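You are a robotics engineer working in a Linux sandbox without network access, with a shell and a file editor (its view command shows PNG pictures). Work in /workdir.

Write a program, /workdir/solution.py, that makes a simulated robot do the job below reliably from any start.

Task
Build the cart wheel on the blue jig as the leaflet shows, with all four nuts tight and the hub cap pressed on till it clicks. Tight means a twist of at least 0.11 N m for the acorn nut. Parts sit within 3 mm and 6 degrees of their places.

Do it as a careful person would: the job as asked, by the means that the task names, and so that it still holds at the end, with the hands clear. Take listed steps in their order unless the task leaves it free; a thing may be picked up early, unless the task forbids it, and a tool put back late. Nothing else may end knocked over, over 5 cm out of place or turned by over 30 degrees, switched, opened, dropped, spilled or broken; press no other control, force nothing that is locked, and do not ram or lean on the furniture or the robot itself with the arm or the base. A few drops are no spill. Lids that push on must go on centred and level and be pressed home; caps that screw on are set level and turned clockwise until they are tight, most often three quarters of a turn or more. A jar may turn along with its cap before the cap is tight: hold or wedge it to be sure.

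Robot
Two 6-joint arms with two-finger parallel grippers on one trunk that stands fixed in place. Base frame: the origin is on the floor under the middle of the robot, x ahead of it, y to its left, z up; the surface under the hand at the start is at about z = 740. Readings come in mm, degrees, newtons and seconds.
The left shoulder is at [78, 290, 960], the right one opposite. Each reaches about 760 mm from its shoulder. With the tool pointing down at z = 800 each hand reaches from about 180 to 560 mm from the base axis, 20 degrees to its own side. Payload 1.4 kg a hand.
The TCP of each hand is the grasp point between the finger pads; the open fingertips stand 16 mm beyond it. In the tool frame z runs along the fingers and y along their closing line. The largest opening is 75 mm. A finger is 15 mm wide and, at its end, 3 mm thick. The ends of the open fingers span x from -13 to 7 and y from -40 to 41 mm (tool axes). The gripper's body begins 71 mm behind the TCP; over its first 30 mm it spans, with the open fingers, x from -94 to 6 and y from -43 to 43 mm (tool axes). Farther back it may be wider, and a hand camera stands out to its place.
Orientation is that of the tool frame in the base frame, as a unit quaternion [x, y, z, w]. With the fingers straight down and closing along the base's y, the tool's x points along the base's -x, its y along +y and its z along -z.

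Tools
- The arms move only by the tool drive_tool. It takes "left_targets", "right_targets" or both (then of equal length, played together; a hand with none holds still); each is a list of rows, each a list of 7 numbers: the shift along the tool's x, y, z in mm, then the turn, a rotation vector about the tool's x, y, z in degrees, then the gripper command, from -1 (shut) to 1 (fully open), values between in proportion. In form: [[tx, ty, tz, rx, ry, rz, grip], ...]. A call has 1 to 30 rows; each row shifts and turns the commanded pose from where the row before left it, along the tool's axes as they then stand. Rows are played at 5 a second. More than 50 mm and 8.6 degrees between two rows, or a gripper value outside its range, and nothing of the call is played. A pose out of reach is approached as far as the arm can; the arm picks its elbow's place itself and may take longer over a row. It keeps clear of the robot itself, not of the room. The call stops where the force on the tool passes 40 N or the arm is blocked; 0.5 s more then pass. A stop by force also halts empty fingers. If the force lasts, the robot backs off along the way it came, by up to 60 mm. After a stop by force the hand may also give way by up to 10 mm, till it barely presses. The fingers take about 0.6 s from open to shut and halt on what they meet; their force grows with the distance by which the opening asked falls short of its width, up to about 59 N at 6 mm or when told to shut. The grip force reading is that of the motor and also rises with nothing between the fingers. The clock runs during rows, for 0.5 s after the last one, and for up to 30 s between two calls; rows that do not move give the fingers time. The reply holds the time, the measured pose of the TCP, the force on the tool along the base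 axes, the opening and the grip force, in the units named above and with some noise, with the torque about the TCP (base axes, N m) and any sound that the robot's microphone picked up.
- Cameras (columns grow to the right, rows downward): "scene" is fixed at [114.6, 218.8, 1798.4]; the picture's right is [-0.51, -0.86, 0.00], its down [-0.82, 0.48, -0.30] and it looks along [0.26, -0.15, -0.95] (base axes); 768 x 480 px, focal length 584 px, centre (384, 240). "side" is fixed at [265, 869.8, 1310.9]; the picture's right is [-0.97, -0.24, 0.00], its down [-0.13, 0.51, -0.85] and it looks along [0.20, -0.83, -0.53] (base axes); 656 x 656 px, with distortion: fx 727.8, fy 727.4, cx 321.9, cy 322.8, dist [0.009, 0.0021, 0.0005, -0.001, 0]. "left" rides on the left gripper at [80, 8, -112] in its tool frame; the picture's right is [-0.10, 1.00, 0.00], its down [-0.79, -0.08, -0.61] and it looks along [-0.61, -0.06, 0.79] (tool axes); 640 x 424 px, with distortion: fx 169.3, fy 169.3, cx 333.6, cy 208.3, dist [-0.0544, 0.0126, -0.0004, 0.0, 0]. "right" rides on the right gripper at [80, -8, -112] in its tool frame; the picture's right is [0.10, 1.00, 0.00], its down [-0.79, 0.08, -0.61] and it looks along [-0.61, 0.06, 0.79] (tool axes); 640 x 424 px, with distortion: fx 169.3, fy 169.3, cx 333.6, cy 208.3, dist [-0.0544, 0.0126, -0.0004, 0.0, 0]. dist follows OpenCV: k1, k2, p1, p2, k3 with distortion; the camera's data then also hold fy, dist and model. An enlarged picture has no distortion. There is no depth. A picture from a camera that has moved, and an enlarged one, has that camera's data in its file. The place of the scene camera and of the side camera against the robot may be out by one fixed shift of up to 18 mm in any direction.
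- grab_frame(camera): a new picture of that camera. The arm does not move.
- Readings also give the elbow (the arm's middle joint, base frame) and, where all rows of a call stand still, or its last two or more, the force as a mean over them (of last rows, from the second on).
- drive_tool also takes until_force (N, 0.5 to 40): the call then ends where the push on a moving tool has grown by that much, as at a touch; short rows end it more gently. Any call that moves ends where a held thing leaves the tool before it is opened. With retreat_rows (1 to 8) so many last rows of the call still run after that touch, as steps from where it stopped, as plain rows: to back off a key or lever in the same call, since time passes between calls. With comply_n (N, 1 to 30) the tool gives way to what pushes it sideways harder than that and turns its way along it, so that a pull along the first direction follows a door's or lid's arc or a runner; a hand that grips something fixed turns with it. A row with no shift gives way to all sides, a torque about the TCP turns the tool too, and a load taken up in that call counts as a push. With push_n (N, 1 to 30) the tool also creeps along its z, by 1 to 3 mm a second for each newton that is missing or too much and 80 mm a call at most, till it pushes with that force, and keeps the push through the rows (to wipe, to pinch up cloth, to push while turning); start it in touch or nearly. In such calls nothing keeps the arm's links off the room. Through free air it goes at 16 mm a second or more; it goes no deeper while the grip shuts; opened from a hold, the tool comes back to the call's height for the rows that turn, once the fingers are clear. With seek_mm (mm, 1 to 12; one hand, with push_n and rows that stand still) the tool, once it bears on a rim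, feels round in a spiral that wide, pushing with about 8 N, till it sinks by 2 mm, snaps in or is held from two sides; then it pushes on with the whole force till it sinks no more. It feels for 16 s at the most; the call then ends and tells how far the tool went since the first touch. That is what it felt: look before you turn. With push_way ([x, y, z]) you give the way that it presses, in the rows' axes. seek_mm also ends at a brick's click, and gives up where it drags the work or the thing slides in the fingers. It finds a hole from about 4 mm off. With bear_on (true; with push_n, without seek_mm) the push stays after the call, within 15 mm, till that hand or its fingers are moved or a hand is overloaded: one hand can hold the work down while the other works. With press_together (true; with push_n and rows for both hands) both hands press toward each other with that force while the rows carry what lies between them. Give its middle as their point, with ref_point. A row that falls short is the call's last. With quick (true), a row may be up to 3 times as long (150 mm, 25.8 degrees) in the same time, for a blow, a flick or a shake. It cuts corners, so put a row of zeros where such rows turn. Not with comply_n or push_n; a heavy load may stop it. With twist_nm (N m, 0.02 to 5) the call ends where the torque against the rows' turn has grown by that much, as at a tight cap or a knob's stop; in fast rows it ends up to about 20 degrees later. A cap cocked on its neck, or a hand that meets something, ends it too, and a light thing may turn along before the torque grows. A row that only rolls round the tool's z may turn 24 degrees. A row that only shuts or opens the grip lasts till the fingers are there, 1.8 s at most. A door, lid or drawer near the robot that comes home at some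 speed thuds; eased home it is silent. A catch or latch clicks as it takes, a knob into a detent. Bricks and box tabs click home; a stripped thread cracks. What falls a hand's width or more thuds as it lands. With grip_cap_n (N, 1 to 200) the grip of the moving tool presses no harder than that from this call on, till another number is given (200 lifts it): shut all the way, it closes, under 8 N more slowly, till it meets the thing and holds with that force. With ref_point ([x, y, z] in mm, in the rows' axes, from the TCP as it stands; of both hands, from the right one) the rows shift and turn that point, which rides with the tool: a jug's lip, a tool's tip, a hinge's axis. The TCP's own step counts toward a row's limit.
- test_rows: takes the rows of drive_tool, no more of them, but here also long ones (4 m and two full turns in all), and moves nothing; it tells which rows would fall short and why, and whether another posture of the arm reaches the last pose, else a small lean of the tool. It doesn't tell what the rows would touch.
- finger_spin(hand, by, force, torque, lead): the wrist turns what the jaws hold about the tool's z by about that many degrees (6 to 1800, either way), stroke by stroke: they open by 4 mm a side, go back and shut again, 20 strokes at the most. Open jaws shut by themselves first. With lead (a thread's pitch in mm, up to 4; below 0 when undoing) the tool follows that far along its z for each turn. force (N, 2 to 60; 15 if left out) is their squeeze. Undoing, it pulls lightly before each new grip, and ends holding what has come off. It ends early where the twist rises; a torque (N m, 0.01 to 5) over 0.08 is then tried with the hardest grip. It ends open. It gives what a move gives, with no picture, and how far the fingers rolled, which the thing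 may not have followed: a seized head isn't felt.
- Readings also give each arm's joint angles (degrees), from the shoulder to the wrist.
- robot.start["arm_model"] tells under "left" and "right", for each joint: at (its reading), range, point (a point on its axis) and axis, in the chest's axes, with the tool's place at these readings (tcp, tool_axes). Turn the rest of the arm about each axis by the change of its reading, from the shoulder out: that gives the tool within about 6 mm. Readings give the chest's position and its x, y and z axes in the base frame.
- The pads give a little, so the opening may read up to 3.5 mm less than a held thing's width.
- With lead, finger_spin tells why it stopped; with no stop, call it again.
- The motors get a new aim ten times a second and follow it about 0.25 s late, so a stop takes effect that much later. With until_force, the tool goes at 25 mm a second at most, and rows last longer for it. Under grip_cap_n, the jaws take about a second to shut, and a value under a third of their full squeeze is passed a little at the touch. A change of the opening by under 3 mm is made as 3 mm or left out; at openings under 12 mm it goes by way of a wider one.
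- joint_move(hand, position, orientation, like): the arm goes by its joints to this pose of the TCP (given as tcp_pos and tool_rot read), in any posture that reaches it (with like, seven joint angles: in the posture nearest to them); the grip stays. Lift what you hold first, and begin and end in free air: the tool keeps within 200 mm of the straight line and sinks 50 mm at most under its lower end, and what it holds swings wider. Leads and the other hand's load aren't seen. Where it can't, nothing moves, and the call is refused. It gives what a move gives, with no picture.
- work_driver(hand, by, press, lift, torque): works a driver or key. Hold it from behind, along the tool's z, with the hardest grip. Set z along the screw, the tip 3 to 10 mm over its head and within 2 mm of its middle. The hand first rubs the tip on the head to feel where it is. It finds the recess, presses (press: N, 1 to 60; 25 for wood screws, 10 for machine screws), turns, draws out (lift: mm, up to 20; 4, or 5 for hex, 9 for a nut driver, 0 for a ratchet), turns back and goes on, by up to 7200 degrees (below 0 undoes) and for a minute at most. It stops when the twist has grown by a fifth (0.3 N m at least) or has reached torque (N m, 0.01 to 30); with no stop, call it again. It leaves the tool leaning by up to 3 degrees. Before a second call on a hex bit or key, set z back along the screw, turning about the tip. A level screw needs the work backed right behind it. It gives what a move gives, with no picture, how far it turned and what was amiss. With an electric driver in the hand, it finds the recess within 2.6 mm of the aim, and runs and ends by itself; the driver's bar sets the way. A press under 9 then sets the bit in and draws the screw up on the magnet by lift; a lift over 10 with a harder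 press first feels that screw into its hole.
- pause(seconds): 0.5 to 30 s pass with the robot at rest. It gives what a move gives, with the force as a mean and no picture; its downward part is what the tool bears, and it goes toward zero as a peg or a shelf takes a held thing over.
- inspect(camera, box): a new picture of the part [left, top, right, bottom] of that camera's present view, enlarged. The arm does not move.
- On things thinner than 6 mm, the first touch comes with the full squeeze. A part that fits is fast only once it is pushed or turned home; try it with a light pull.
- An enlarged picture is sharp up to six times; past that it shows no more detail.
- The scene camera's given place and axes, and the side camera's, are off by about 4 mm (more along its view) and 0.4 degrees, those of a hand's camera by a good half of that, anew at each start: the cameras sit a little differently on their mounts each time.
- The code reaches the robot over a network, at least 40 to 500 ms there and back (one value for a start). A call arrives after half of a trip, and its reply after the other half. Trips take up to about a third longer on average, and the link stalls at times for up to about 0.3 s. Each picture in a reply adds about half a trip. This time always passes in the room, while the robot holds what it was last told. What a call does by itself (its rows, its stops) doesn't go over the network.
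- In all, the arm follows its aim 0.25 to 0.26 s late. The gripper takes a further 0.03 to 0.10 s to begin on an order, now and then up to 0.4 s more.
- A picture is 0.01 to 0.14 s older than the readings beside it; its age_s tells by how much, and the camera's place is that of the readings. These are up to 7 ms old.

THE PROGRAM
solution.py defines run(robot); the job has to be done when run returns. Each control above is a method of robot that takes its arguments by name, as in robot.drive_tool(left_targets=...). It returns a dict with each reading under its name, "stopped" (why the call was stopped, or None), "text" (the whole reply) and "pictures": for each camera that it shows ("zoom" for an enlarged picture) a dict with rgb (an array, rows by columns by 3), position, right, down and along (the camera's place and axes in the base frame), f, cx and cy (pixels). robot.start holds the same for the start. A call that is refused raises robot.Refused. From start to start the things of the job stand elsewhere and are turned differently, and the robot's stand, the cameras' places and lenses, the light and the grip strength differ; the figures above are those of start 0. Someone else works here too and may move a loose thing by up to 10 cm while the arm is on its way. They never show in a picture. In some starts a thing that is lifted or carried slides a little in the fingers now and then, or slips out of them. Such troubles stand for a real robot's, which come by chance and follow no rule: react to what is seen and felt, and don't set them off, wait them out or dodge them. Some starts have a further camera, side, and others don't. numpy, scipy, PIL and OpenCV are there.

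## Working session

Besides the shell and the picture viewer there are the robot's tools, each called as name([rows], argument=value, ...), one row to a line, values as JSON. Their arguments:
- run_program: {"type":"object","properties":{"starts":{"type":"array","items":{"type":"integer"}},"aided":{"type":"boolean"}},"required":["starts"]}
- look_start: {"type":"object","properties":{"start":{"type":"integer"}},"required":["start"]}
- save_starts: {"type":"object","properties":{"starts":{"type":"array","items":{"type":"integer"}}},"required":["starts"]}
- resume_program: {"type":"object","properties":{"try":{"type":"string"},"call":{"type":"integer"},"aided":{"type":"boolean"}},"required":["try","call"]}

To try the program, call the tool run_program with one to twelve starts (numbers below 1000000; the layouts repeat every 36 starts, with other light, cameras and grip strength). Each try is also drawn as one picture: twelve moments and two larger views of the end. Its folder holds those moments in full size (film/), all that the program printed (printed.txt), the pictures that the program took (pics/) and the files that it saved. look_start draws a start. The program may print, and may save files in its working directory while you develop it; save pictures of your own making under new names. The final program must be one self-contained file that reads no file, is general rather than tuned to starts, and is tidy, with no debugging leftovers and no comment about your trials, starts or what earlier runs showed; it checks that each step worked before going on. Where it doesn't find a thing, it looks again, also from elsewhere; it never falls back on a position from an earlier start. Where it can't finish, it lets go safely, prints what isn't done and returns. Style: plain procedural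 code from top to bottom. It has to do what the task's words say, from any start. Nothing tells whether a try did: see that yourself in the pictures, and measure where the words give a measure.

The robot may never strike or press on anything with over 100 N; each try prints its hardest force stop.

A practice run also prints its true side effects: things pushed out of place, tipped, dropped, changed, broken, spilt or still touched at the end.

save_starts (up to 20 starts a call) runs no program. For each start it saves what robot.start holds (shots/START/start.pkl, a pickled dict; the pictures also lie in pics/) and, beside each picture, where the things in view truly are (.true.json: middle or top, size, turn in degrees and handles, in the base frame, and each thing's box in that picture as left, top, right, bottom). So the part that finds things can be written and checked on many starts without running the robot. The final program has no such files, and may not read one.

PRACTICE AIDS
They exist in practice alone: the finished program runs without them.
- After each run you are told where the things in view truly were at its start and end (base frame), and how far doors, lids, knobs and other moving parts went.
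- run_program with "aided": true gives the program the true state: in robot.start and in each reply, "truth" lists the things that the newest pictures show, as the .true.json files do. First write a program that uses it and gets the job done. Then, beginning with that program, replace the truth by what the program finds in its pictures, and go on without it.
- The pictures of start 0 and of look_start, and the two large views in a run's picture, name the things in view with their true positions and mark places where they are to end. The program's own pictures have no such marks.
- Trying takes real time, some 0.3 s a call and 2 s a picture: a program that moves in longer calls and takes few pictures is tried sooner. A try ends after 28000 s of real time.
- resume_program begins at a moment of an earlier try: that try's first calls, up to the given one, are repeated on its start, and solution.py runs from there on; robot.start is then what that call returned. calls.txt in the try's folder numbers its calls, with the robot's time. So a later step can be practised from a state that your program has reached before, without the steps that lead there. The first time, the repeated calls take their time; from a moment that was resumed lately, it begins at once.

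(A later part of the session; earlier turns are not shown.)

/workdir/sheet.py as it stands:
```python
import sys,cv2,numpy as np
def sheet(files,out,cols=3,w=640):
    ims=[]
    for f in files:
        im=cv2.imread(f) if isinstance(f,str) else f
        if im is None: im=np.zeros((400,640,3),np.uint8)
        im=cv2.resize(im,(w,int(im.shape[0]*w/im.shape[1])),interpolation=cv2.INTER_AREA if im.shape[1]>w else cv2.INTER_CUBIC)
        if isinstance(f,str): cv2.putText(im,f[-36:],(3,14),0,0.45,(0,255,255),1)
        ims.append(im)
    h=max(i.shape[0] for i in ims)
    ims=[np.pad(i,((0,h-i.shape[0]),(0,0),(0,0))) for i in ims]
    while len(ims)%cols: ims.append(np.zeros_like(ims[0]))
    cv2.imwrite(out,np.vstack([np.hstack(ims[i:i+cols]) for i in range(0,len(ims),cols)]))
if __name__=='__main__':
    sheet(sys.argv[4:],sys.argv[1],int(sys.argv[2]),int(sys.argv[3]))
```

```bash
cd /workdir && cat src/p3_vision.py src/p4_shapes.py
```

```text
# ---------------------------------------------------------------- seeing

def camera_frame(picture):
    u, _, v = np.linalg.svd(np.array([picture['right'], picture['down'], picture['along']]).T)
    return pose(u @ v, picture['position'])


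def pixels(view, points):
    """Array positions of points given in the camera's frame."""
    return points[..., :2] / np.maximum(points[..., 2:], 1.0) * view['f'] + view['centre']


def look(hand, point, span):
    """An enlarged picture, about span wide at the point; None if the point is out of sight."""
    arm = arms[hand]
    lens = arm['lens']
    seen = apply(inv(hand_pose(hand) @ arm['mount']), point)
    ray = seen[:2] / max(seen[2], 1.0)
    r2 = min(ray @ ray, 4.0)
    middle = ray * (1 + lens['k'][0] * r2 + lens['k'][1] * r2 ** 2) * lens['f'] + lens['centre']
    if not ((middle > 0) & (middle < lens['size'])).all():
        return None
    half = lens['size'] / 2 * np.clip(span * lens['f'] * norm(seen) / seen[2] ** 2 / lens['size'][0], 1 / 6, 0.99)
    middle = np.clip(middle, half, lens['size'] - half)
    return picture_of(hand, [int(v) for v in (*(middle - half), *(middle + half))])


def picture_of(hand, box):
    arm = arms[hand]
    picture = world['robot'].inspect(camera=hand, box=box)['pictures']['zoom']
    return {'hand': hand, 'pose': hand_pose(hand), 'mount': arm['mount'], 'width': arm['width'], 'slopes': {},
            'rgb': picture['rgb'], 'f': picture['f'], 'centre': np.array([picture['cx'], picture['cy']]) - 0.5}


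def eye_of(view):
    return view['pose'] @ view['mount']


def in_picture(view, spots, border=3):
    return ((spots > border) & (spots < np.array(view['rgb'].shape[1::-1]) - 1 - border)).all(-1)


def sample(image, spots):
    spots = spots.astype('f4')
    return cv2.remap(image, spots[..., 0], spots[..., 1], cv2.INTER_LINEAR)


def slopes(view, blur):
    if blur not in view['slopes']:
        image = cv2.GaussianBlur(np.sqrt(view['rgb'].astype('f4') + 8) * 16, (0, 0), blur)
        view['slopes'][blur] = (cv2.Sobel(image, -1, 1, 0, scale=blur / 8), cv2.Sobel(image, -1, 0, 1, scale=blur / 8))
    return view['slopes'][blur]


def contrast(view, blur, spots, normals):
    """Strength of the picture's edges at the spots, as far as they run square to the normals."""
    gx, gy = (sample(image, spots) for image in slopes(view, blur))
    nx, ny = normals[..., :1].astype('f4'), normals[..., 1:].astype('f4')
    return np.maximum(norm(gx * nx + gy * ny, axis=-1) - 0.7 * norm(gy * nx - gx * ny, axis=-1), 0)


def outline(shape, eye, spacing):
    """Points and tangents along a shape's edges, seen from the eye (all in the shape's frame)."""
    points, tangents = [], []
    for x, y, r, z in shape['rings']:
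        n = int(np.clip(2 * np.pi * r / spacing, 10, 120))
        a = (np.arange(n) + 0.5) * 2 * np.pi / n
        points.append(np.c_[x + r * np.cos(a), y + r * np.sin(a), np.full(n, z)])
        tangents.append(np.c_[-np.sin(a), np.cos(a), np.zeros(n)])
    for x, y, *profile in shape['profiles']:
        (r, z), (dr, dz) = np.transpose(profile[:-1]), np.diff(profile, axis=0).T
        n = int(np.clip(2 * np.pi * r.mean() / spacing, 10, 120))
        a = (np.arange(n)[:, None] + 0.5) * 2 * np.pi / n
        facing = ((eye[0] - x) * np.cos(a) + (eye[1] - y) * np.sin(a) - r) * dz - (eye[2] - z) * dr > 0
        turn, corner = np.nonzero(facing[:, 1:] != facing[:, :-1])
        a, r, z = a[turn, 0], r[corner + 1], z[corner + 1]
        points.append(np.c_[x + r * np.cos(a), y + r * np.sin(a), z])
        tangents.append(np.c_[-np.sin(a), np.cos(a), np.zeros(len(a))])
    lines = list(shape['lines'])
    for x, y, r, low, high in shape['sides']:
        towards = np.arctan2(eye[1] - y, eye[0] - x)
        aside = np.arccos(min(1, r / np.hypot(eye[0] - x, eye[1] - y)))
        for a in (towards - aside, towards + aside):
            lines.append([np.array([x + r * np.cos(a), y + r * np.sin(a), z]) for z in (low, high)])
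    for x, y, z, r in shape['balls']:
        away = np.array([x, y, z]) - eye
        right = unit(np.cross(away, [0, 0, 1]))
        up = unit(np.cross(right, away))
        a = np.linspace(0.2, np.pi - 0.2, int(np.clip(np.pi * r / spacing, 5, 30)))[:, None]
        points.append([x, y, z] + r * (np.cos(a) * right + np.sin(a) * up))
        tangents.append(np.cos(a) * up - np.sin(a) * right)
    for a, b in lines:
        n = int(np.clip(norm(b - a) / spacing, 2, 24))
        points.append(a + (np.arange(n)[:, None] + 1) / (n + 1) * (b - a))
        tangents.append(np.tile(unit(b - a), (n, 1)))
    return np.vstack(points), np.vstack(tangents)


def hidden(points, eye, shape, margin):
    """Which points the shape, grown by the margin, hides from the eye (all in the shape's frame)."""
    way = eye - points + 1e-7
    out = np.zeros(len(points), bool)
    if shape['tubes']:
        x, y, inner, outer, low, high = np.array(shape['tubes'], float).T
        ox, oy, dx, dy, dz = points[:, :1] - x, points[:, 1:2] - y, way[:, :1], way[:, 1:2], way[:, 2:]
        flat = dx ** 2 + dy ** 2
        middle = -(ox * dx + oy * dy) / flat
        nearest = ox ** 2 + oy ** 2 - middle ** 2 * flat
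        half = np.sqrt(np.maximum((outer + margin) ** 2 - nearest, 0) / flat)
        a, b = (low - margin - points[:, 2:]) / dz, (high + margin - points[:, 2:]) / dz
        enter = np.maximum(np.maximum(np.minimum(a, b), middle - half), 0)
        leave = np.minimum(np.minimum(np.maximum(a, b), middle + half), 1)
        farthest = nearest + flat * np.maximum((enter - middle) ** 2, (leave - middle) ** 2)
        out |= ((leave > enter) & ((inner == 0) | (farthest > (inner - margin) ** 2))).any(1)
    for planes in shape['hulls']:
        rate = way @ planes[:, :3].T
        cross = (margin - planes[:, 3] - points @ planes[:, :3].T) / rate
        out |= np.where(rate > 0, cross, 1).min(1) > np.where(rate < 0, cross, 0).max(1)
    return out


def place_of(thing, views=()):
    """A thing's pose. That of a held thing is kept against its hand."""
    if not thing['holder']:
        return thing['pose']
    own = [view['pose'] for view in views if view['hand'] == thing['holder']]
    return (own[0] if own else hand_pose(thing['holder'])) @ thing['pose']


def visible_edges(view, thing, views, screens, spacing=7):
    """World points, pixel places and pixel normals of the edges of a thing that the view shows."""
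    eye, place = eye_of(view), place_of(thing, views)
    local_eye = apply(inv(place), eye[:3, 3])
    points, tangents = outline(thing['shape'], local_eye, spacing * norm(local_eye) / view['f'])
    shown = ~hidden(points, local_eye, thing['shape'], -0.2)
    points, tangents = apply(place, points[shown]), tangents[shown] @ place[:3, :3].T
    seen = apply(inv(eye), points)
    spots = pixels(view, seen)
    shown = in_picture(view, spots) & (seen[:, 2] > 20)
    for other in screens:
        if other is not thing and shown.any():
            back = inv(place_of(other, views))
            shown[shown] = ~hidden(apply(back, points[shown]), apply(back, eye[:3, 3]), other['shape'],
                                   other['shape']['margin'])
    along = unit(pixels(view, seen + 0.05 * tangents @ eye[:3, :3]) - spots)[shown]
    return points[shown], spots[shown], np.c_[-along[:, 1], along[:, 0]]


def nearest_edges(view, spots, normals, reach):
    """Distance along each normal to the likeliest edge, and how sure that edge is."""
    steps = np.arange(-2 * reach - 2, 2 * reach + 3) / 2
    blur = 1.0 if reach < 5 else 1.5 if reach < 10 else 2.5
    g = contrast(view, blur, spots[:, None] + steps[:, None] * normals[:, None], normals[:, None])
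    peak = (g[:, 1:-1] >= g[:, 2:]) & (g[:, 1:-1] > g[:, :-2])
    score = peak * np.minimum(g[:, 1:-1], 10) * np.exp(-0.85 * (steps[1:-1] / reach) ** 2)
    rows, best = np.arange(len(g)), score.argmax(1) + 1
    before, top, after = g[rows, best - 1], g[rows, best], g[rows, best + 1]
    distance = steps[best] + 0.25 * np.clip((before - after) / (before - 2 * top + after - 1e-9), -1, 1)
    return distance, np.clip(top / 2.2 - 0.6, 0, 1) * peak.any(1)


def pose_rows(frame, points, pull):
    """Change of the pixel distances for a small twist of the frame that carries the points."""
    pull = pull @ frame[:3, :3]
    return np.hstack([pull, np.cross(apply(inv(frame), points), pull) * RAD])


def fit(views, things, free, screens=(), reaches=(10, 6, 3, 2, 2)):
    """Lays the things' edges on those of the views.

    free lists (view or thing, six spreads): these poses are corrected in place. Each thing is told as 'match'
    which share of its edges was found, and as 'count' how many were in sight.
    """
    before = [item['pose'].copy() for item, _ in free]
    spreads = block_diag(*(np.diag(spread) if np.ndim(spread) == 1 else spread for _, spread in free))
    firm = inv(spreads @ spreads.T + 1e-6 * np.eye(len(spreads)))
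    screens = [*things, *screens, *(fingers_of(view) for view in views)]
    for reach in reaches:
        found = []
        for view, (index, thing) in itertools.product(views, enumerate(things)):
            others = [s for s in screens if not (s['kind'] == thing['kind'] == 'fingers')]
            points, spots, normals = visible_edges(view, thing, views, others)
            if not len(points):
                continue
            eye = eye_of(view)
            seen = apply(inv(eye), points)
            pull = np.c_[normals, -(normals * seen[:, :2]).sum(1) / seen[:, 2]] * view['f'] / seen[:, 2:]
            pull = pull @ eye[:3, :3].T
            rows = np.zeros((len(points), len(firm)))
            for k, (item, _) in enumerate(free):
                if item is thing:
                    rows[:, 6 * k:6 * k + 6] = pose_rows(place_of(thing, views), points, pull)
                elif 'hand' in item:
                    sign = int(item['hand'] == thing['holder']) - int(item is view)
                    rows[:, 6 * k:6 * k + 6] = sign * pose_rows(item['pose'], points, pull)
            found.append((rows, *nearest_edges(view, spots, normals, reach), np.full(len(points), index)))
        if not found:
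            break
        rows, distance, sure, owner = (np.concatenate(column) for column in zip(*found))
        back = -np.concatenate([untwist(inv(start) @ item['pose']) for start, (item, _) in zip(before, free)])
        step, scale = np.zeros(len(firm)), max(reach / 3, 0.8)
        for _ in range(6):
            weight = 0.3 * sure / (1 + ((distance - rows @ step) / scale) ** 2) ** 2 / scale ** 2
            step = np.linalg.solve(rows.T @ (rows * weight[:, None]) + firm, rows.T @ (weight * distance) + firm @ back)
        for k, (item, _) in enumerate(free):
            item['pose'] = item['pose'] @ twist(step[6 * k:6 * k + 6])
    for index, thing in enumerate(things):
        good = (sure * (abs(distance - rows @ step) < 1.3))[owner == index] if found else []
        thing['count'], thing['match'] = len(good), float(np.sum(good) / max(len(good), 8))


def sweep(views, things, shifts, screens=(), blur=2.0):
    """How well the things' edges show in the views for each of the shifts (world axes)."""
    total, count = np.zeros(len(shifts)), 0
    screens = [*things, *screens, *(fingers_of(view) for view in views if things[0]['kind'] != 'fingers')]
    for view in views:
        edges = [visible_edges(view, thing, views, screens) for thing in things]
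        points, _, normals = (np.vstack(column) for column in zip(*edges))
        keep = np.linspace(0, len(points) - 1, min(len(points), 90)).astype(int)
        count += len(keep)
        back = inv(eye_of(view))
        for first in range(0, len(shifts) if len(keep) else 0, 2000):
            spots = pixels(view, apply(back, points[keep]) + shifts[first:first + 2000, None] @ back[:3, :3].T)
            total[first:first + 2000] += np.minimum(contrast(view, blur, spots, normals[keep]) / 6, 1).sum(1)
    return total / max(count, 12)


def grid(*axes):
    """Shifts on a grid; each axis is (direction, reach, step)."""
    ranges = [np.arange(-int(reach / step), int(reach / step) + 1) * step for _, reach, step in axes]
    return np.stack(np.meshgrid(*ranges), -1).reshape(-1, len(axes)) @ np.array([way for way, _, _ in axes], float)


def level_grid(reach, step):
    return grid(((1, 0, 0), reach, step), ((0, 1, 0), reach, step))


def across_grid(view, point, reach, step):
    """Shifts square to the ray from the view's eye to the point."""
    ray = unit(point - eye_of(view)[:3, 3])
    right = unit(np.cross(ray, eye_of(view)[:3, 1]))
    return grid((right, reach, step), (np.cross(ray, right), reach, step))


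def best_shift(views, things, shifts, screens=(), blur=2.0):
    scores = sweep(views, things, shifts, screens, blur) - 0.04 * norm(shifts, axis=1) / norm(shifts, axis=1).max()
    return shift(*shifts[scores.argmax()]), scores.max()


def on_plane(view, spots, height):
    """Where the rays through the spots meet the level plane at that height."""
    eye = eye_of(view)
    spots = np.atleast_2d(spots)
    rays = np.c_[(spots - view['centre']) / view['f'], np.ones(len(spots))] @ eye[:3, :3].T
    return eye[:3, 3] + rays * (height - eye[2, 3]) / np.minimum(rays[:, 2:], -0.05)


# ---------------------------------------------------------------- the shapes

def shape(rings=(), sides=(), tubes=(), balls=(), lines=(), hulls=(), profiles=(), margin=0.5):
    """Edges and bodies. Rings are (r, z), sides (r, low, high), tubes (inner, outer, low, high), balls (z, r);
    a profile is a chain of (r, z) along a turned surface, of which only the outline shows."""
    def centred(items):
        return [(0, 0, *item) for item in items]
    return {'rings': centred(rings), 'sides': centred(sides), 'tubes': centred(tubes), 'balls': centred(balls),
            'lines': list(lines), 'hulls': [ConvexHull(corners).equations for corners in hulls],
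            'profiles': centred(profiles), 'margin': margin}


def merged(*shapes):
    out = {key: [item for one in shapes for item in one[key]] for key in shapes[0] if key != 'margin'}
    return {**out, 'margin': shapes[0]['margin']}


def moved(one, x, y):
    out = {key: [(item[0] + x, item[1] + y, *item[2:]) for item in one[key]]
           for key in ('rings', 'sides', 'tubes', 'balls', 'profiles')}
    out['lines'] = [(a + [x, y, 0], b + [x, y, 0]) for a, b in one['lines']]
    out['hulls'] = [np.c_[p[:, :3], p[:, 3] - p[:, :2] @ [x, y]] for p in one['hulls']]
    return {**out, 'margin': one['margin']}


def corners(count, across, z, turn=0.0):
    a = (turn + (np.arange(count) + 0.5) * 360 / count) * RAD
    r = across / 2 / np.cos(np.pi / count)
    return np.c_[r * np.cos(a), r * np.sin(a), np.full(count, z)]


def loop(points):
    return [(points[i - 1], points[i]) for i in range(len(points))]


def hexagon(across, low, high):
    """A six-sided prism with its flats towards x."""
    foot, top = corners(6, across, low), corners(6, across, high)
    return shape(lines=loop(foot) + loop(top) + list(zip(foot, top)), hulls=[np.vstack([foot, top])])


def bore(r, low, high):
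    return [(r + 1, high), (r, high), (r, low), (r + 1, low)]


def at_studs(one):
    return merged(*(moved(one, x, y) for x, y in STUDS))


STUDS = [(x, y) for x in (28.28, -28.28) for y in (-28.28, 28.28)]
POST_TOP, PIN_TOP = 40.5, 72.3
PLATE = corners(4, 170, 10.0)
DISH = [(55, 0.4), (61.7, 0.4), (62.65, 1.4), (62.65, 13.25), (69.7, 13.25), (69.9, 14.6), (69.3, 15.4), (60.8, 15.4),
        (59.3, 12.8), (59.3, 3)]
SHOULDER = [(101.3, 32.2), (98.9, 34.9), (92, 39.9), (65.1, 41.5), (62.9, 39.2)]

SHAPES = {
    'jig': merged(
        shape(rings=[(4.1, PIN_TOP), (10, 12.8)], sides=[(5.9, 13, 70)], tubes=[(0, 5.9, 0, 71)],
              lines=loop(PLATE) + loop(corners(4, 170, 1.0)), hulls=[np.vstack([PLATE, corners(4, 170, 0.0)])]),
        at_studs(shape(rings=[(12.03, POST_TOP)], sides=[(12.03, 10, POST_TOP)], tubes=[(7.3, 12.03, 0, POST_TOP)],
                       lines=loop(corners(6, 13.55, POST_TOP, 30)))),
        *(moved(shape(lines=loop(corners(6, 10, 13.8))), x, y) for x in (72, -72) for y in (72, -72))),
    'bolt': merged(hexagon(13.05, 0.75, 5.3), shape(rings=[(2.95, 22.2)], sides=[(3.95, 6, 20)], tubes=[(0, 3.85, 0, 20.5)])),
    'lower bearing': shape(rings=[(16.5, 2), (12.6, 12), (7.8, 12)], sides=[(14, 4, 11)],
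                           tubes=[(6.2, 14, 0, 11.2), (6.2, 16.5, 0, 2)]),
    'upper bearing': shape(rings=[(14, 0.7), (16.55, 11.5), (11.8, 12), (8.55, 12), (6.7, 12)], sides=[(14, 1, 9)],
                           tubes=[(6.2, 14, 0.7, 11.2), (6.2, 16.5, 10.3, 11.5)]),
    'spacer': shape(rings=[(9.3, 1.2), (9.3, 28), (6.15, 28.1)], sides=[(9.3, 2, 27)], tubes=[(6.15, 9.3, 1.2, 28)]),
    'red rim half': merged(
        shape(rings=[(70, 1.9), (62.4, 32.5), (14.05, 52.7)], sides=[(16.5, 36, 51)],
              tubes=[(60, 69.5, 0, 1.9), (14.05, 62.4, 0, 32.5), (14.05, 16.5, 0, 52)]),
        at_studs(shape(rings=[(4.75, 33.5)]))),
    'tyre': shape(profiles=[SHOULDER + [(r, 42 - z) for r, z in SHOULDER[::-1]] + SHOULDER[:2]],
                  tubes=[(63, 101, 10, 32), (63, 91, 2.8, 39.2), (65.3, 72, 1, 41)]),
    'white rim half': merged(
        shape(rings=[(17.5, 3)], profiles=[DISH, bore(17.5, 0, 3)],
              tubes=[(17.7, 62, -0.6, -0.4), (59.6, 62.4, 1.2, 13), (60.4, 62.4, 12, 14.5), (60.9, 69.6, 13.4, 15.2)]),
        at_studs(shape(rings=[(4.75, 3)], profiles=[bore(4.75, 0, 3)]))),
    'washer': shape(rings=[(9.25, 0.5), (9.25, 2.55), (4.35, 2.5)], tubes=[(4.35, 9.25, 0.5, 2.5)]),
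    'nut': merged(hexagon(13.9, 0, 15.8), shape(balls=[(16.3, 6.3)], tubes=[(0, 5.5, 0, 20)])),
    'seal': shape(rings=[(16, 1), (16, 7), (6.3, 7)], sides=[(16, 1, 7)], tubes=[(6.3, 16, 1, 7)]),
    'cap': shape(rings=[(19.7, 0.6), (18.7, 30.2)], sides=[(19.7, 2, 24)], tubes=[(0, 19.7, 0.6, 27), (0, 18.7, 1, 30.2)]),
}
BUILT_SHAPES = {
    'white rim half': merged(shape(rings=[(17.5, 3)], profiles=[DISH],
                                   tubes=[(17.7, 62, 0, 2.8), *(tube[2:] for tube in SHAPES['white rim half']['tubes'][1:])]),
                             at_studs(shape(rings=[(4.75, 3)]))),
}

# One finger in the hand's frame, y counted from its pad: the tip, the part behind it, and its edges in the picture.
CORNER = np.array([4.0, 0, 16.8])
KNUCKLE = [[4.4, 0, -10.2], [4.4, 7.6, -10.2], [-30.5, 0, -10.2], [-29, 7.6, -10.2]]
FINGER = [np.array([[4, 0, 16.9], [4.6, 2.5, 16.9], [-7.6, 0, 16.4], [-7.6, 2.5, 16.4], *KNUCKLE]),
          np.array([*KNUCKLE, [5, 0, -58], [5, 27, -52], [-70, 0, -58], [-66, 27, -52]])]
FINGER_EDGE = np.array([[4.67, 12.16, -22], [4.34, 7.56, -10.24], [4.6, 2.45, 16.93], [3.44, 0, 16.93],
                        [-7.57, -0.04, 16.44], [-28.56, 0.35, -8]])
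PALM = np.array(list(itertools.product((-94, 8), (-50, 50), (-71, -190))), float)


def thing_of(kind, place, holder=None):
    return {'kind': kind, 'shape': SHAPES[kind], 'pose': place, 'holder': holder}


def both_fingers(points, width):
    return [(points + [0, width / 2, 0]) * [1, s, 1] for s in (1, -1)]


def finger_shape(width):
    return shape(lines=[edge for points in both_fingers(FINGER_EDGE, width) for edge in loop(points)[1:]])


def fingers_of(view):
    if 'fingers' not in view:
        hulls = [points for part in FINGER for points in both_fingers(part, view['width'])]
        view['fingers'] = {'kind': 'fingers', 'holder': view['hand'], 'pose': np.eye(4),
                           'shape': shape(hulls=[*hulls, PALM], margin=0.7)}
    return view['fingers']


def hand_points(hand, width):
    """Points all over the fingers, the palm and the camera."""
    camera = arms[hand]['mount']
    bodies = [*(points for part in FINGER for points in both_fingers(part, width)), PALM,
              apply(camera, list(itertools.product((-16, 16), (-16, 16), (-26, 6))))]
    return np.vstack([(body[:, None] + body)[np.triu_indices(8)] / 2 for body in bodies])


def clearance(points, things):
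    """The least distance of the points from the things and the table."""
    least = points[:, 2].min() - TABLE
    for thing in things:
        if norm(points - thing['pose'][:3, 3], axis=1).min() > 150:
            continue
        local = apply(inv(thing['pose']), points)
        for x, y, inner, outer, low, high in thing['shape']['tubes']:
            r = np.hypot(local[:, 0] - x, local[:, 1] - y)
            gaps = [r - outer, (inner or -99) - r, low - local[:, 2], local[:, 2] - high]
            least = min(least, np.max(gaps, axis=0).min())
        for planes in thing['shape']['hulls']:
            least = min(least, (local @ planes[:, :3].T + planes[:, 3]).max(1).min())
    return least
```

```bash
cd /workdir && cat src/p5_setup.py src/p6_survey.py; cat lg; cat dev/fits.py dev/off.py; ls runs | tail -20
```

```text
# ---------------------------------------------------------------- getting to know the arms

def wake(robot):
    world.update(robot=robot, jig=None, loose=[], built=[])
    for hand in SIDE:
        picture, tool = robot.start['pictures'][hand], read_tool(robot.start, hand)
        q, mount = solve_joints(hand, tool), inv(tool) @ camera_frame(picture)
        arms[hand] = {'q': q, 'aim': q, 'side': np.zeros(6), 'play': np.zeros(6), 'opening': 75.0, 'held': None,
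                      'lead': np.array([-FRICTION, FRICTION]), 'errors': np.zeros(len(ERROR_SIZES)),
                      'patch': np.eye(4), 'sightings': [], 'mount': mount,
                      'lens': {'f': picture['f'], 'k': picture.get('dist', (0, 0)),
                               'centre': np.array([picture['cx'], picture['cy']]),
                               'size': np.array(picture['rgb'].shape[1::-1])}}
    take_readings(robot.start)


def heading(hand, point):
    """The direction from the arm's foot to the point."""
    return np.arctan2(point[1] - 300 * SIDE[hand], point[0] - 60) / RAD


def within_reach(hand, point, yaw, tilt):
    """A hand pose at the point, leaning by tilt or as much more as it takes to get there."""
    poses = [pose(pointing(yaw, t), point) for t in np.arange(tilt, 56, 3)]
    return next((p for p in poses if joint_room(hand, p) > 4), poses[-1])


def raised(hand, target):
    """The target, raised until the hand and what it holds pass over all that stands on the table."""
    held = arms[hand]['held']
    lowest = apply(target, hand_points(hand, 0))[:, 2].min()
    if held:
        lowest = min(lowest, (target @ held['pose'])[2, 3])
    return shift(z=max(TABLE + 105 - lowest, 0)) @ target


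def travel(hand, target, opening=None):
    """Up, over and down to the target; the other hand makes room first."""
    gap = hand_pose(OTHER[hand])[:3, 3] - target[:3, 3]
    if -gap[1] * SIDE[hand] < 165 and norm(gap[:2]) < 330:
        park(OTHER[hand])
    arms[hand]['patch'] = np.eye(4)
    stops = [hand_pose(hand)]
    for stop in (raised(hand, stops[0]), raised(hand, target), target):
        if norm(untwist(inv(stops[-1]) @ stop)) > 4:
            stops.append(stop)
    move(hand, *(stops[1:] or [target]), opening=opening)


def park(hand):
    travel(hand, pose(pointing(0, 8), (330, 380 * SIDE[hand], TABLE + 190)))


def blue_patch(view):
    """The outline of the largest blue area."""
    tone = tones(cv2.GaussianBlur(view['rgb'], (0, 0), 1.2)) - wood_tone(view)
    mask = cv2.morphologyEx((tone[..., 2] - tone[..., 1] > 0.66).astype('u1'), cv2.MORPH_OPEN, np.ones((3, 3)))
    contours = cv2.findContours(mask, cv2.RETR_EXTERNAL, cv2.CHAIN_APPROX_SIMPLE)[0]
    hulls = [cv2.convexHull(contour) for contour in contours]
    areas = [cv2.contourArea(on_plane(view, hull[:, 0], TABLE + 10)[:, :2].astype('f4')) for hull in hulls]
    fitting = [(cv2.contourArea(hull), i) for i, hull in enumerate(hulls) if 0.4 < areas[i] / 170 ** 2 < 2.2]
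    return hulls[max(fitting)[1]] if fitting else None


def onto_blue(view, hull):
    """Corrects the view's pose until the jig's plate lies on the blue area."""
    rim = apply(world['jig']['pose'], np.vstack([np.linspace(a, b, 7)[1:-1] for a, b in loop(PLATE - [0, 0, 3])]))
    start, spread, step = view['pose'], np.array([15, 15, 10, 3, 3, 4]), np.zeros(6)

    def distances(six):
        spots = pixels(view, apply(inv(start @ twist(six) @ view['mount']), rim))
        return np.array([cv2.pointPolygonTest(hull, (float(u), float(v)), True) for u, v in spots]) / 3
    for _ in range(12):
        miss = distances(step)
        rows = np.array([(distances(step + 0.1 * e) - miss) / 0.1 for e in np.eye(6)]).T
        weight = 1 / np.sqrt(1 + miss ** 2)
        step -= np.linalg.solve(rows.T @ (rows * weight[:, None]) + np.diag(spread ** -2.0),
                                rows.T @ (weight * miss) + step / spread ** 2)
    view['pose'] = start @ twist(step)


def find_jig():
    for hand, x, y in itertools.product(SIDE, (380, 440), (120, 0, 240)):
        spot = (x, y * SIDE[hand], TABLE + 230)
        travel(hand, within_reach(hand, spot, 0, 18))
        view = picture_of(hand, [110, 20, 530, 298])
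        hull = blue_patch(view)
        if hull is not None:
            middle, sides, turn = cv2.minAreaRect(on_plane(view, hull[:, 0], TABLE + 7)[:, :2].astype('f4'))
            if 130 < min(sides) and max(sides) < 230:
                world['jig'] = thing_of('jig', pose(rz(wrap(turn, 90)), (*middle, TABLE)))
                return
    raise Trouble('the blue jig was not found')


def record(view):
    """Keeps the view's measured pose for the arm's error model."""
    arm = arms[view['hand']]
    arm['sightings'].append((arm['q'].copy(), arm['play'].copy(), inv(world['jig']['pose']) @ view['pose']))
    fit_errors(view['hand'])


def measure_fingers(hand):
    """Finds where the camera truly sits against the fingers."""
    arm = arms[hand]
    for turn in (0, 15, -15, 30):
        move(hand, within_reach(hand, (360, (480 - 2 * abs(turn)) * SIDE[hand], TABLE + 140), turn, 5))
        view = look(hand, apply(hand_pose(hand), (-5, 0, 5)), 130)
        fingers = {'kind': 'fingers', 'holder': None, 'pose': view['pose'], 'shape': finger_shape(arm['width'])}
        for reach, step, blur in ((7, 0.7, 3.0), (2, 0.25, 2.0)):
            shifts = grid(*((way, reach, step) for way in np.eye(3)))
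            fingers['pose'] = best_shift([view], [fingers], shifts, blur=blur)[0] @ fingers['pose']
        fit([view], [fingers], [(fingers, [3, 3, 3, 0.15, 0.15, 0.15])])
        dbg('fingers', hand, fingers['match'], untwist(inv(view['pose']) @ fingers['pose']))  #D
        if fingers['match'] > 0.85:
            arm['mount'] = inv(fingers['pose']) @ eye_of(view)
            return
    raise Trouble(f'the {hand} camera could not measure its fingers')


def align(view, things, point, reach, screens=()):
    """Shifts the view's pose square to its ray, so that the things' edges roughly meet the picture's."""
    step = max(2.5 * apply(inv(eye_of(view)), point)[2] / view['f'], reach / 14)
    view['pose'] = inv(best_shift([view], things, across_grid(view, point, reach, step), screens, 2.5)[0]) @ view['pose']


def calibrate(hand):
    """Measures the hand's true pose against the jig in a round of postures."""
    jig, s, arm = world['jig'], SIDE[hand], arms[hand]
    postures = [(-130, 70, 200, 0, 18), (-90, 40, 140, -35, 28), (-50, 20, 130, 30, 35), (-170, -20, 130, 25, 15),
                (-190, 110, 120, -20, 10), (-130, 230, 160, -40, 15), (-70, 330, 170, -35, 20),
                (0, 220, 140, -15, 35), (-70, 60, 125, 5, 25)]
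    for x, y, z, yaw, tilt in postures:
        spot = jig['pose'][:3, 3] + [x, y * s, z]
        travel(hand, within_reach(hand, spot, heading(hand, spot) + yaw * s, tilt))
        view = look(hand, apply(jig['pose'], (0, 0, 20)), 420 if len(arm['sightings']) < 2 else 300)
        if view is None:
            continue
        guess = view['pose']
        for by_colour in ((True,) if len(arm['sightings']) < 2 else (False, True)):
            view['pose'] = guess
            hull = blue_patch(view) if by_colour else None
            if hull is not None:
                onto_blue(view, hull)
            align(view, [jig], jig['pose'][:3, 3], 9)
            fit([view], [jig], [(view, [8, 8, 8, 3, 3, 3])], reaches=(16, 10, 6, 3, 2, 2))
            dbg('cal', hand, by_colour, jig['match'], jig['count'], untwist(inv(guess) @ view['pose']))  #D
            if jig['match'] > 0.65 and jig['count'] > 120:
                record(view)
                break
    if len(arm['sightings']) < 5:
        raise Trouble(f'the {hand} camera could not measure the jig')


def get_ready():
    for hand in SIDE:
        park(hand)
        measure_fingers(hand)
    find_jig()
    for hand in SIDE:
        calibrate(hand)
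        if hand == 'left':
            foot = twist(arms[hand]['errors'][:6] * [1, 1, 0, 0, 0, 1])
            world['jig']['pose'] = inv(foot) @ world['jig']['pose']
            arms[hand]['errors'][[0, 1, 5]] = 0
            fit_errors(hand)
        park(hand)


# ---------------------------------------------------------------- finding the parts

# kind: how many there are, their colour, height of their foot and of their face, inner and outer radius, symmetry
KINDS = {
    'tyre': (1, 'dark', 0, 40, 68, 100, 0),
    'red rim half': (1, 'red', 0, 30, 0, 66, 90),
    'white rim half': (1, 'white', 0, 10, 20, 68, 90),
    'cap': (1, 'dark', 0, 20, 0, 20, 0),
    'seal': (1, 'orange', 0, 7, 7, 16, 0),
    'lower bearing': (1, 'metal', 0, 10, 6, 16, 0),
    'upper bearing': (1, 'metal', 0, 10, 6, 16, 0),
    'spacer': (1, 'yellow', 0, 16, 0, 10, 0),
    'washer': (4, 'yellow', 17, 19, 0, 9, 0),
    'nut': (4, 'metal', 0, 18, 0, 7, 60),
    'bolt': (4, 'metal', 0, 10, 0, 7, 60),
}
LOOKOUTS = [(410, 230, 5), (410, 420, 5), (410, 50, 8), (540, 380, 22), (540, 170, 22), (330, 330, 0), (330, 110, 0),
            (480, 520, 15), (520, 20, 25)]
CELL = 2.0


def tones(rgb):
    """Brightness, redness and blueness, all as logarithms."""
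    r, g, b = np.moveaxis(np.log(rgb.astype('f4') + 10), -1, 0)
    return np.stack([(r + g + b) / 3, r - g, b - g], -1)


def colour_share(tone, colour):
    """How much tones, taken against that of the wood, are of the colour (0 to 1)."""
    def above(value, level, width):
        return np.clip((value - level) / width + 0.5, 0, 1)
    light, red, blue = np.moveaxis(tone, -1, 0)
    grey = above(blue - red, 0.3, 0.2)
    return {'dark': grey * above(-light, 0.35, 0.3),
            'white': grey * above(light, 0.1, 0.2),
            'metal': np.maximum(grey, above(-light, 0.8, 0.3)),
            'red': above(red, 0.25, 0.2) * above(blue, 0.1, 0.2),
            'orange': above(red, 0.15, 0.12) * above(-blue, 0.05, 0.15),
            'yellow': above(-blue, 0.2, 0.16),
            'wood': above(-abs(blue), -0.22, 0.1) * above(-abs(red), -0.14, 0.08)}[colour]


def wood_tone(view):
    tone = tones(view['rgb'][::4, ::4]).reshape(-1, 3)
    warm = (tone[:, 1] > 0.08) & (tone[:, 1] < 0.45) & (tone[:, 2] < -0.15)
    return np.median(tone[warm] if warm.sum() > 200 else tone, axis=0)


def silhouette_mask(view, things):
    """The parts of the picture that these things, the fingers and the palm cover."""
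    mask = np.zeros(view['rgb'].shape[:2], 'u1')
    bodies = [apply(view['pose'], p) for part in FINGER for p in both_fingers(part, view['width'])]
    bodies.append(apply(view['pose'], PALM * [1, 1, 0] + [0, 0, -71]))
    for thing in things:
        if thing['kind'] == 'jig':
            bodies.append(apply(thing['pose'], np.vstack([PLATE, corners(4, 172, 0.0), corners(4, 80, 60.0)])))
        for x, y, _, outer, low, high in thing['shape']['tubes']:
            bodies.append(apply(thing['pose'], np.vstack([corners(16, 2 * outer + 5, z) for z in (low, high)]) + [x, y, 0]))
    for body in bodies:
        seen = apply(inv(eye_of(view)), body)
        if seen[:, 2].min() > 10:
            cv2.fillConvexPoly(mask, cv2.convexHull(pixels(view, seen).astype('i4')), 1)
    return cv2.dilate(mask, np.ones((3, 3)))


def candidates(view, kind, known):
    """Places on the table where the picture has the kind's colour in about its size, best first."""
    _, colour, _, face, inner, outer, _ = KINDS[kind]
    eye = eye_of(view)
    cells = np.arange(-380, 380, CELL)
    ground = np.stack(np.meshgrid(cells + eye[0, 3] + 80, cells + eye[1, 3], [TABLE + face], indexing='ij'), -1)[:, :, 0]
    spots = pixels(view, apply(inv(eye), ground))
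    open_ground = in_picture(view, spots) * (sample(silhouette_mask(view, known), spots) == 0).astype('f4')
    tone = sample(tones(cv2.GaussianBlur(view['rgb'], (0, 0), 0.7)), spots) - wood_tone(view)
    radius = np.hypot(*np.meshgrid(*[np.arange(-int(outer / CELL) - 14, int(outer / CELL) + 15) * CELL] * 2))

    def mean(values, low, high, least):
        kernel = ((radius >= low) & (radius <= high)).astype('f4')
        return (cv2.filter2D((values * open_ground).astype('f4'), -1, kernel / kernel.sum())
                / np.maximum(cv2.filter2D(open_ground, -1, kernel / kernel.sum()), least))
    share = colour_share(tone, colour)
    score = mean(share, inner, outer, 0.8) - mean(share, outer + 12, outer + 26, 0.2)
    score *= mean(colour_share(tone, 'wood'), outer + 12, outer + 26, 0.2) > 0.55
    score *= norm(ground[..., :2] - eye[:2, 3] - [80, 0], axis=-1) < 250
    peaks = (score > (0.2 if outer < 12 else 0.4)) & (score == cv2.dilate(score, np.ones((9, 9))))
    return [ground[i, j] for i, j in sorted(np.argwhere(peaks), key=lambda at: -score[at[0], at[1]])[:9]]


def locate(views, thing, reach, screens=(), turn=None, rise=6):
    """Corrects the pose of an upright thing, which lies within reach, rise and turn of where it is thought to be."""
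    size, symmetry = KINDS[thing['kind']][5:]
    turn = symmetry / 2 if turn is None else turn
    start, eye = thing['pose'], eye_of(views[0])
    ray = unit(start[:3, 3] - eye[:3, 3])
    depth = apply(inv(eye), start[:3, 3])[2]
    step, far = max(2.2 * depth / views[0]['f'], reach / 14), np.hypot(reach, rise)
    shifts = across_grid(views[0], start[:3, 3], far, step)[:, None] + grid((ray, far, step * depth / (size + 5)))
    slack = min(step * depth / (size + 5) / 2, far)
    shifts = shifts[(norm(shifts[..., :2], axis=-1) < reach + slack) & (abs(shifts[..., 2]) < rise + slack)]
    trials = []
    for yaw in np.arange(-turn, turn + 0.1, 4 if size > 50 else 10) if symmetry else [0]:
        thing['pose'] = start @ pose(rz(yaw))
        step_by, score = best_shift(views, [thing], shifts, screens)
        trials.append((score, step_by @ thing['pose']))
    thing['pose'] = max(trials, key=lambda trial: trial[0])[1]
    fit(views, [thing], [(thing, [3, 3, rise / 2, 0.7, 0.7, 6 if symmetry else 0])], screens, reaches=(7, 4, 3, 2, 2))
    return thing['match']


def identify(view, spot, colour, size, screens):
    """The kind of part of that colour and about that size that best explains the picture at the spot."""
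    trials = []
    for kind, (_, own_colour, foot, _, _, outer, _) in KINDS.items():
        if own_colour == colour and 0.35 < outer / size < 2.8:
            thing = thing_of(kind, pose(at=(*spot[:2], TABLE + foot)))
            locate([view], thing, 8 + outer / 5, screens, rise=8)
            trials.append(thing)
    dbg('identify', spot, [(t['kind'], round(t['match'], 2), t['count']) for t in trials])  #D
    return max(trials, key=lambda thing: thing['match'])


def everything():
    return [world['jig'], *world['built'], *world['loose']]


def missing():
    have = [thing['kind'] for thing in everything()] + [arm['held']['kind'] for arm in arms.values() if arm['held']]
    return [kind for kind in KINDS if have.count(kind) < KINDS[kind][0]]


def scan(hand):
    """Adds the missing parts that the hand's camera sees from where it is."""
    view = picture_of(hand, [90, 0, 550, 305])
    tried = []
    for kind in KINDS:
        _, colour, _, _, _, outer, _ = KINDS[kind]
        for spot in candidates(view, kind, everything()) if kind in missing() else []:
            near = [thing['pose'][:2, 3] for thing in world['loose']] + [at for at, was in tried if was == colour]
            if kind not in missing() or any(norm(spot[:2] - at) < 14 for at in near):
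                continue
            tried.append((spot[:2], colour))
            close = look(hand, spot, 3.4 * outer + 30)
            thing = close and identify(close, spot, colour, outer, everything())
            if thing and thing['match'] > 0.5 and thing['kind'] in missing():
                thing['pose'][2, 3] = TABLE + KINDS[thing['kind']][2]
                world['loose'].append(thing)


def survey(near=None, wanted=None):
    """Looks over the table from one lookout after the other, until nothing wanted is missing."""
    spots = [(hand, np.array([x, y * SIDE[hand], TABLE + 225]), tilt) for x, y, tilt in LOOKOUTS for hand in SIDE]
    if near is not None:
        spots.sort(key=lambda spot: norm(spot[1][:2] - near[:2]))
    for hand, spot, tilt in spots:
        if not any(kind == wanted or wanted is None for kind in missing()):
            return
        travel(hand, within_reach(hand, spot, 0, tilt))
        scan(hand)

#!/bin/bash
# lg [run] : log of the newest (or given) run, squeezed
r=${1:-$(ls -t /workdir/runs | head -1)}; cat /workdir/runs/$r/log.txt | sed 's/  */ /g; s/\[ /[/g; s/ \]/]/g; s/np.float64//g; s/np.int64//g' | cut -c1-${W:-260}; tail -n 6 /workdir/runs/$r/printed.txt
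# fits.py run id id ... : draws the views of those fits (negative = from the end)
exec(open('dev/off.py').read())
R=records(sys.argv[1],'fit');ims=[];k=float(os.environ.get('K',1))
for a in sys.argv[2:]:
    pre=a.endswith('p');i=int(a.rstrip('p'));r=R[i] if i<0 else [r for r in R if r['id']==i][0]
    V,T=revive(r,pre)
    for v in V: ims.append(draw(v,[] if os.environ.get('RAW') else T[:r['n']],V,T[r['n']:],k=k,gamma=float(os.environ.get('G',1)))[::-1,::-1].copy());cv2.putText(ims[-1],f"{r['id']} {v['hand']}",(3,16),0,.55,(0,255,255),1)
sheet(ims,'v/a.png',int(os.environ.get('C',2)),int(os.environ.get('W',640)))
# offline helpers
import sys,glob,pickle,copy,time,os
os.chdir('/workdir');sys.path.insert(0,'/workdir')
for _f in sorted(glob.glob('src/p[0-9]*.py')): exec(compile(open(_f).read(),_f,'exec'))
for _f in glob.glob('v/[ab].png'): os.remove(_f)
np.set_printoptions(precision=2,suppress=True,linewidth=200)
from sheet import sheet
def dbg(*a): print(*[f'{x:.2f}' if isinstance(x,(float,np.floating)) else x for x in a])
def keep(*a,**k): pass
import functools
@functools.lru_cache(None)
def records(run,tag=None):
    run=run if run.startswith('runs') else 'runs/'+run;out=[]
    with open(run+'/views.pkl','rb') as f:
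        while True:
            try: r=pickle.load(f)
            except (EOFError,pickle.UnpicklingError): break
            r['run']=run
            if tag in (None,r['tag']): out.append(r)
    return out
def revive(r,pre=False):
    for h in SIDE: arms.setdefault(h,{})['mount']=r['mounts'][h]
    nv=len(r['views']);V,T=(r['pre'][:nv],r['pre'][nv:]) if pre else (r['views'],r['things'])
    fs=sorted(glob.glob(r['run']+'/pics/*_zoom.png'),key=lambda f:int(f.split('/')[-1].split('_')[0]))
    if len(fs)>max(v['n'] for x in records(r['run']) for v in x['views']) and not os.path.exists(r['run']+'/state_cal.pkl'): fs=fs[1:]
    V=[dict({'mount':r['mounts'][v['hand']],**copy.deepcopy(v)},rgb=cv2.imread(fs[v['n']-1])[...,::-1].copy(),slopes={}) for v in V]
    T=[dict(copy.deepcopy(t),shape=(BUILT_SHAPES if t['kind'] in BUILT_SHAPES and 'seat' in t and abs(t['pose'][2,3]-t['seat'][2,3])<.3 else SHAPES)[t['kind']] if t['kind'] in SHAPES else finger_shape(V[0]['width'])) for t in T]
    return V,T
def draw(v,things=(),views=None,screens=(),k=1,crop=None,gamma=1,text=''):
    im=(255*(v['rgb'][...,::-1]/255.)**gamma).astype('u1');im=cv2.resize(im,None,fx=k,fy=k,interpolation=cv2.INTER_CUBIC);views=views or [v];box=None
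    for t in things:
        sc=[*things,*screens]+([fingers_of(u) for u in views] if t['kind']!='fingers' else [])
        p,s,n=visible_edges(v,t,views,sc)
        if not len(p): continue
        d,w=nearest_edges(v,s,n,2)
        for u,g in zip(s,(abs(d)<1.3)&(w>.5)): cv2.circle(im,tuple(int(x) for x in (u+.5)*k*8-4),8,(0,255,0) if g else (255,0,255),-1,cv2.LINE_AA,3)
        if t is crop: box=s
    if box is not None:
        lo,hi=box.min(0)*k,box.max(0)*k;m=(lo+hi)/2;r=int((hi-lo).max()*.7+10);im=cv2.getRectSubPix(im,(2*r,2*r),(float(m[0]),float(m[1])))
        im=cv2.resize(im,(400,400),interpolation=cv2.INTER_AREA if r>200 else cv2.INTER_CUBIC)
    cv2.putText(im,f"{v['call']} {text}",(3,16),0,.55,(0,255,255),1);return im
012_start12
012_start3
012_start8
013_start0
013_start2
013_start8
014_start0
015_start0
016_start0
017_start8
018_start8
019_start8
020_start8
021_start8
022_start8
023_start8
024_start8
025_start8
026_start8
027_start8
```

```bash
cd /workdir && ./lg 027_start8 | head -70; ls runs/027_start8 runs/027_start8/film; ls runs/027_start8/pics | tail -50
```

```text
[536|0s] STEP 10 ('washer', (28.28, -28.28))
[536|0s] grasp washer ((-4.47771012332721), 'left', (-5), 42, 0)
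[539|733s] find_again washer 0.91 99 [-0.77 -1.04 -0.58 0.05 -0.39 -0.]
[539|733s] grasp washer ((-4.465989044922297), 'left', (-10), 42, 0)
[544|739s] find_again washer 0.81 110 [-0.32 0.02 -0.32 0.1 -0.54 0.]
[549|744s] find_again washer 0.73 110 [0.19 0.16 -0.12 0. -0.59 -0.]
[552|747s] find_again washer 0.71 111 [-0.64 0.05 0.11 0.14 -0.3 0.]
[552|747s] landed [0.62 0.06 0.75]
[552|747s] at grasp [0.62 -0.05 0.75 -0.33 -0.3 0.53]
[553|750s] closed 0.00 [0.88 -0.08 1.78 -0.35 -0.38 0.54] [-4.5 0.6 2.7]
[558|756s] identify [659.14 185.7 759.] [('spacer', 0.21, 64), ('washer', 0.28, 44)]
[561|759s] identify [656.66 176.93 759.] [('spacer', 0.14, 56), ('washer', 0.32, 39)]
[594|816s] grasp washer ((-4.437686778118287), 'left', (-5), 30, 0)
[596|821s] find_again washer 0.56 90 [6.24 -2.21 -6.88 0.07 -0.23 0.]
[596|821s] grasp washer ((-4.884887400143017), 'left', (-5), 30, 0)
[601|827s] find_again washer 0.87 113 [-6.99 1.16 4.98 0.18 -0.42 0.]
[606|832s] find_again washer 0.83 111 [-0.77 0.38 0.88 -0.01 -0.4 0.]
[615|842s] find_again washer 0.87 110 [-0.44 0.05 -0.54 0.09 -0.22 0.]
[615|842s] landed [1.58 -0.09 0.42]
[624|852s] find_again washer 0.84 111 [0.16 0.22 0.12 0.01 -0.31 0.]
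[624|852s] landed [0.14 0.25 -0.46]
[624|852s] at grasp [0.16 0.23 -0.46 0.21 -0.12 -0.17]
[625|855s] closed 0.00 [-1.52 0.46 -2.29 0.29 0.28 -0.19] [-1.9 0. 1.3]
[630|862s] identify [654.6 232.24 759.] [('spacer', 0.39, 65), ('washer', 0.87, 44)]
[631|862s] identify [658.6 186.24 759.] [('spacer', 0.18, 64), ('washer', 0.36, 44)]
[638|872s] identify [658.38 177.43 759.] [('spacer', 0.23, 56), ('washer', 0.24, 39)]
[669|932s] grasp washer ((-4.445029381866472), 'left', (-5), 42, 0)
[671|938s] find_again washer 0.90 99 [-0.98 0.65 -0.47 0.14 -0.36 -0.]
[671|938s] grasp washer ((-4.4362569563001735), 'left', (-5), 42, 0)
[673|940s] find_again washer 0.82 108 [-0.05 -0.18 0.22 0.09 -0.7 0.]
[676|943s] find_again washer 0.75 110 [-0.38 -0.1 -0.51 0.05 -0.33 -0.]
[684|952s] find_again washer 0.72 113 [-1.94 -0.21 0.11 0.15 -0.65 -0.]
[684|952s] landed [-1.61 -0.42 0.47]
[693|962s] find_again washer 0.70 113 [-1.19 0.35 -0.42 0.18 -0.51 0.]
[693|962s] landed [-1.25 0.34 0.76]
[693|962s] at grasp [-1.21 0.45 0.76 0.45 -0.46 0.26]
[694|964s] closed 0.00 [-1.68 0.26 0.75 0.39 -0.36 0.28] [-0.8 0.2 1.1]
[699|971s] identify [669.99 226.79 759.] [('spacer', 0.18, 65), ('washer', 0.68, 43)]
[700|971s] identify [661.99 192.79 759.] [('spacer', 0.25, 64), ('washer', 0.48, 44)]
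[701|971s] identify [669.99 330.79 759.] [('spacer', 0.41, 53), ('washer', 0.88, 26)]
[701|971s] grasp washer ((-4.423575527514139), 'left', (-5), 42, 0)
[703|976s] find_again washer 0.65 88 [10.26 3.3 -16.17 0.09 0.02 -0.]
[703|976s] grasp washer ((-4.448102421712927), 'left', (-5), 42, 0)
[705|979s] find_again failed 0.17
[708|983s] identify [670.23 226.41 759.] [('spacer', 0.25, 60), ('washer', 0.72, 43)]
[708|983s] TROUBLE the washer could not be taken
runs/027_start8:
calls.txt
film
film.png
log.txt
pics
printed.txt
solution.py
views.pkl

runs/027_start8/film:
00_614s.png
01_649s.png
02_684s.png
03_684s.png
04_722s.png
05_760s.png
06_802s.png
07_845s.png
08_891s.png
09_891s.png
10_938s.png
11_983s.png
708_zoom.json
708_zoom.png
710_zoom.json
710_zoom.png
712_zoom.json
712_zoom.png
714_zoom.json
714_zoom.png
717_zoom.json
717_zoom.png
719_zoom.json
719_zoom.png
721_zoom.json
721_zoom.png
723_zoom.json
723_zoom.png
725_zoom.json
725_zoom.png
727_zoom.json
727_zoom.png
729_zoom.json
729_zoom.png
731_zoom.json
731_zoom.png
733_zoom.json
733_zoom.png
736_zoom.json
736_zoom.png
739_zoom.json
739_zoom.png
747_zoom.json
747_zoom.png
756_zoom.json
756_zoom.png
761_zoom.json
761_zoom.png
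762_zoom.json
762_zoom.png
763_zoom.json
763_zoom.png
764_zoom.json
764_zoom.png
766_zoom.json
766_zoom.png
768_zoom.json
768_zoom.png
770_zoom.json
770_zoom.png
771_zoom.json
771_zoom.png
```

```bash
cd /workdir && ls runs/027_start8/pics | grep png | head -12; RAW=1 K=1 C=2 W=640 python dev/fits.py 027_start8 1 2 3 4; cat shots/8/*scene.true.json 2>/dev/null | head -5; ls shots/8 shots/8/pics
```

```text
594_zoom.png
597_zoom.png
602_zoom.png
607_zoom.png
610_zoom.png
615_zoom.png
616_zoom.png
618_zoom.png
619_zoom.png
622_zoom.png
624_zoom.png
626_zoom.png
shots/8:
pics
start.pkl

shots/8/pics:
000_left.json
000_left.png
000_right.json
000_right.png
000_scene.json
000_scene.png
000_side.json
000_side.png
```

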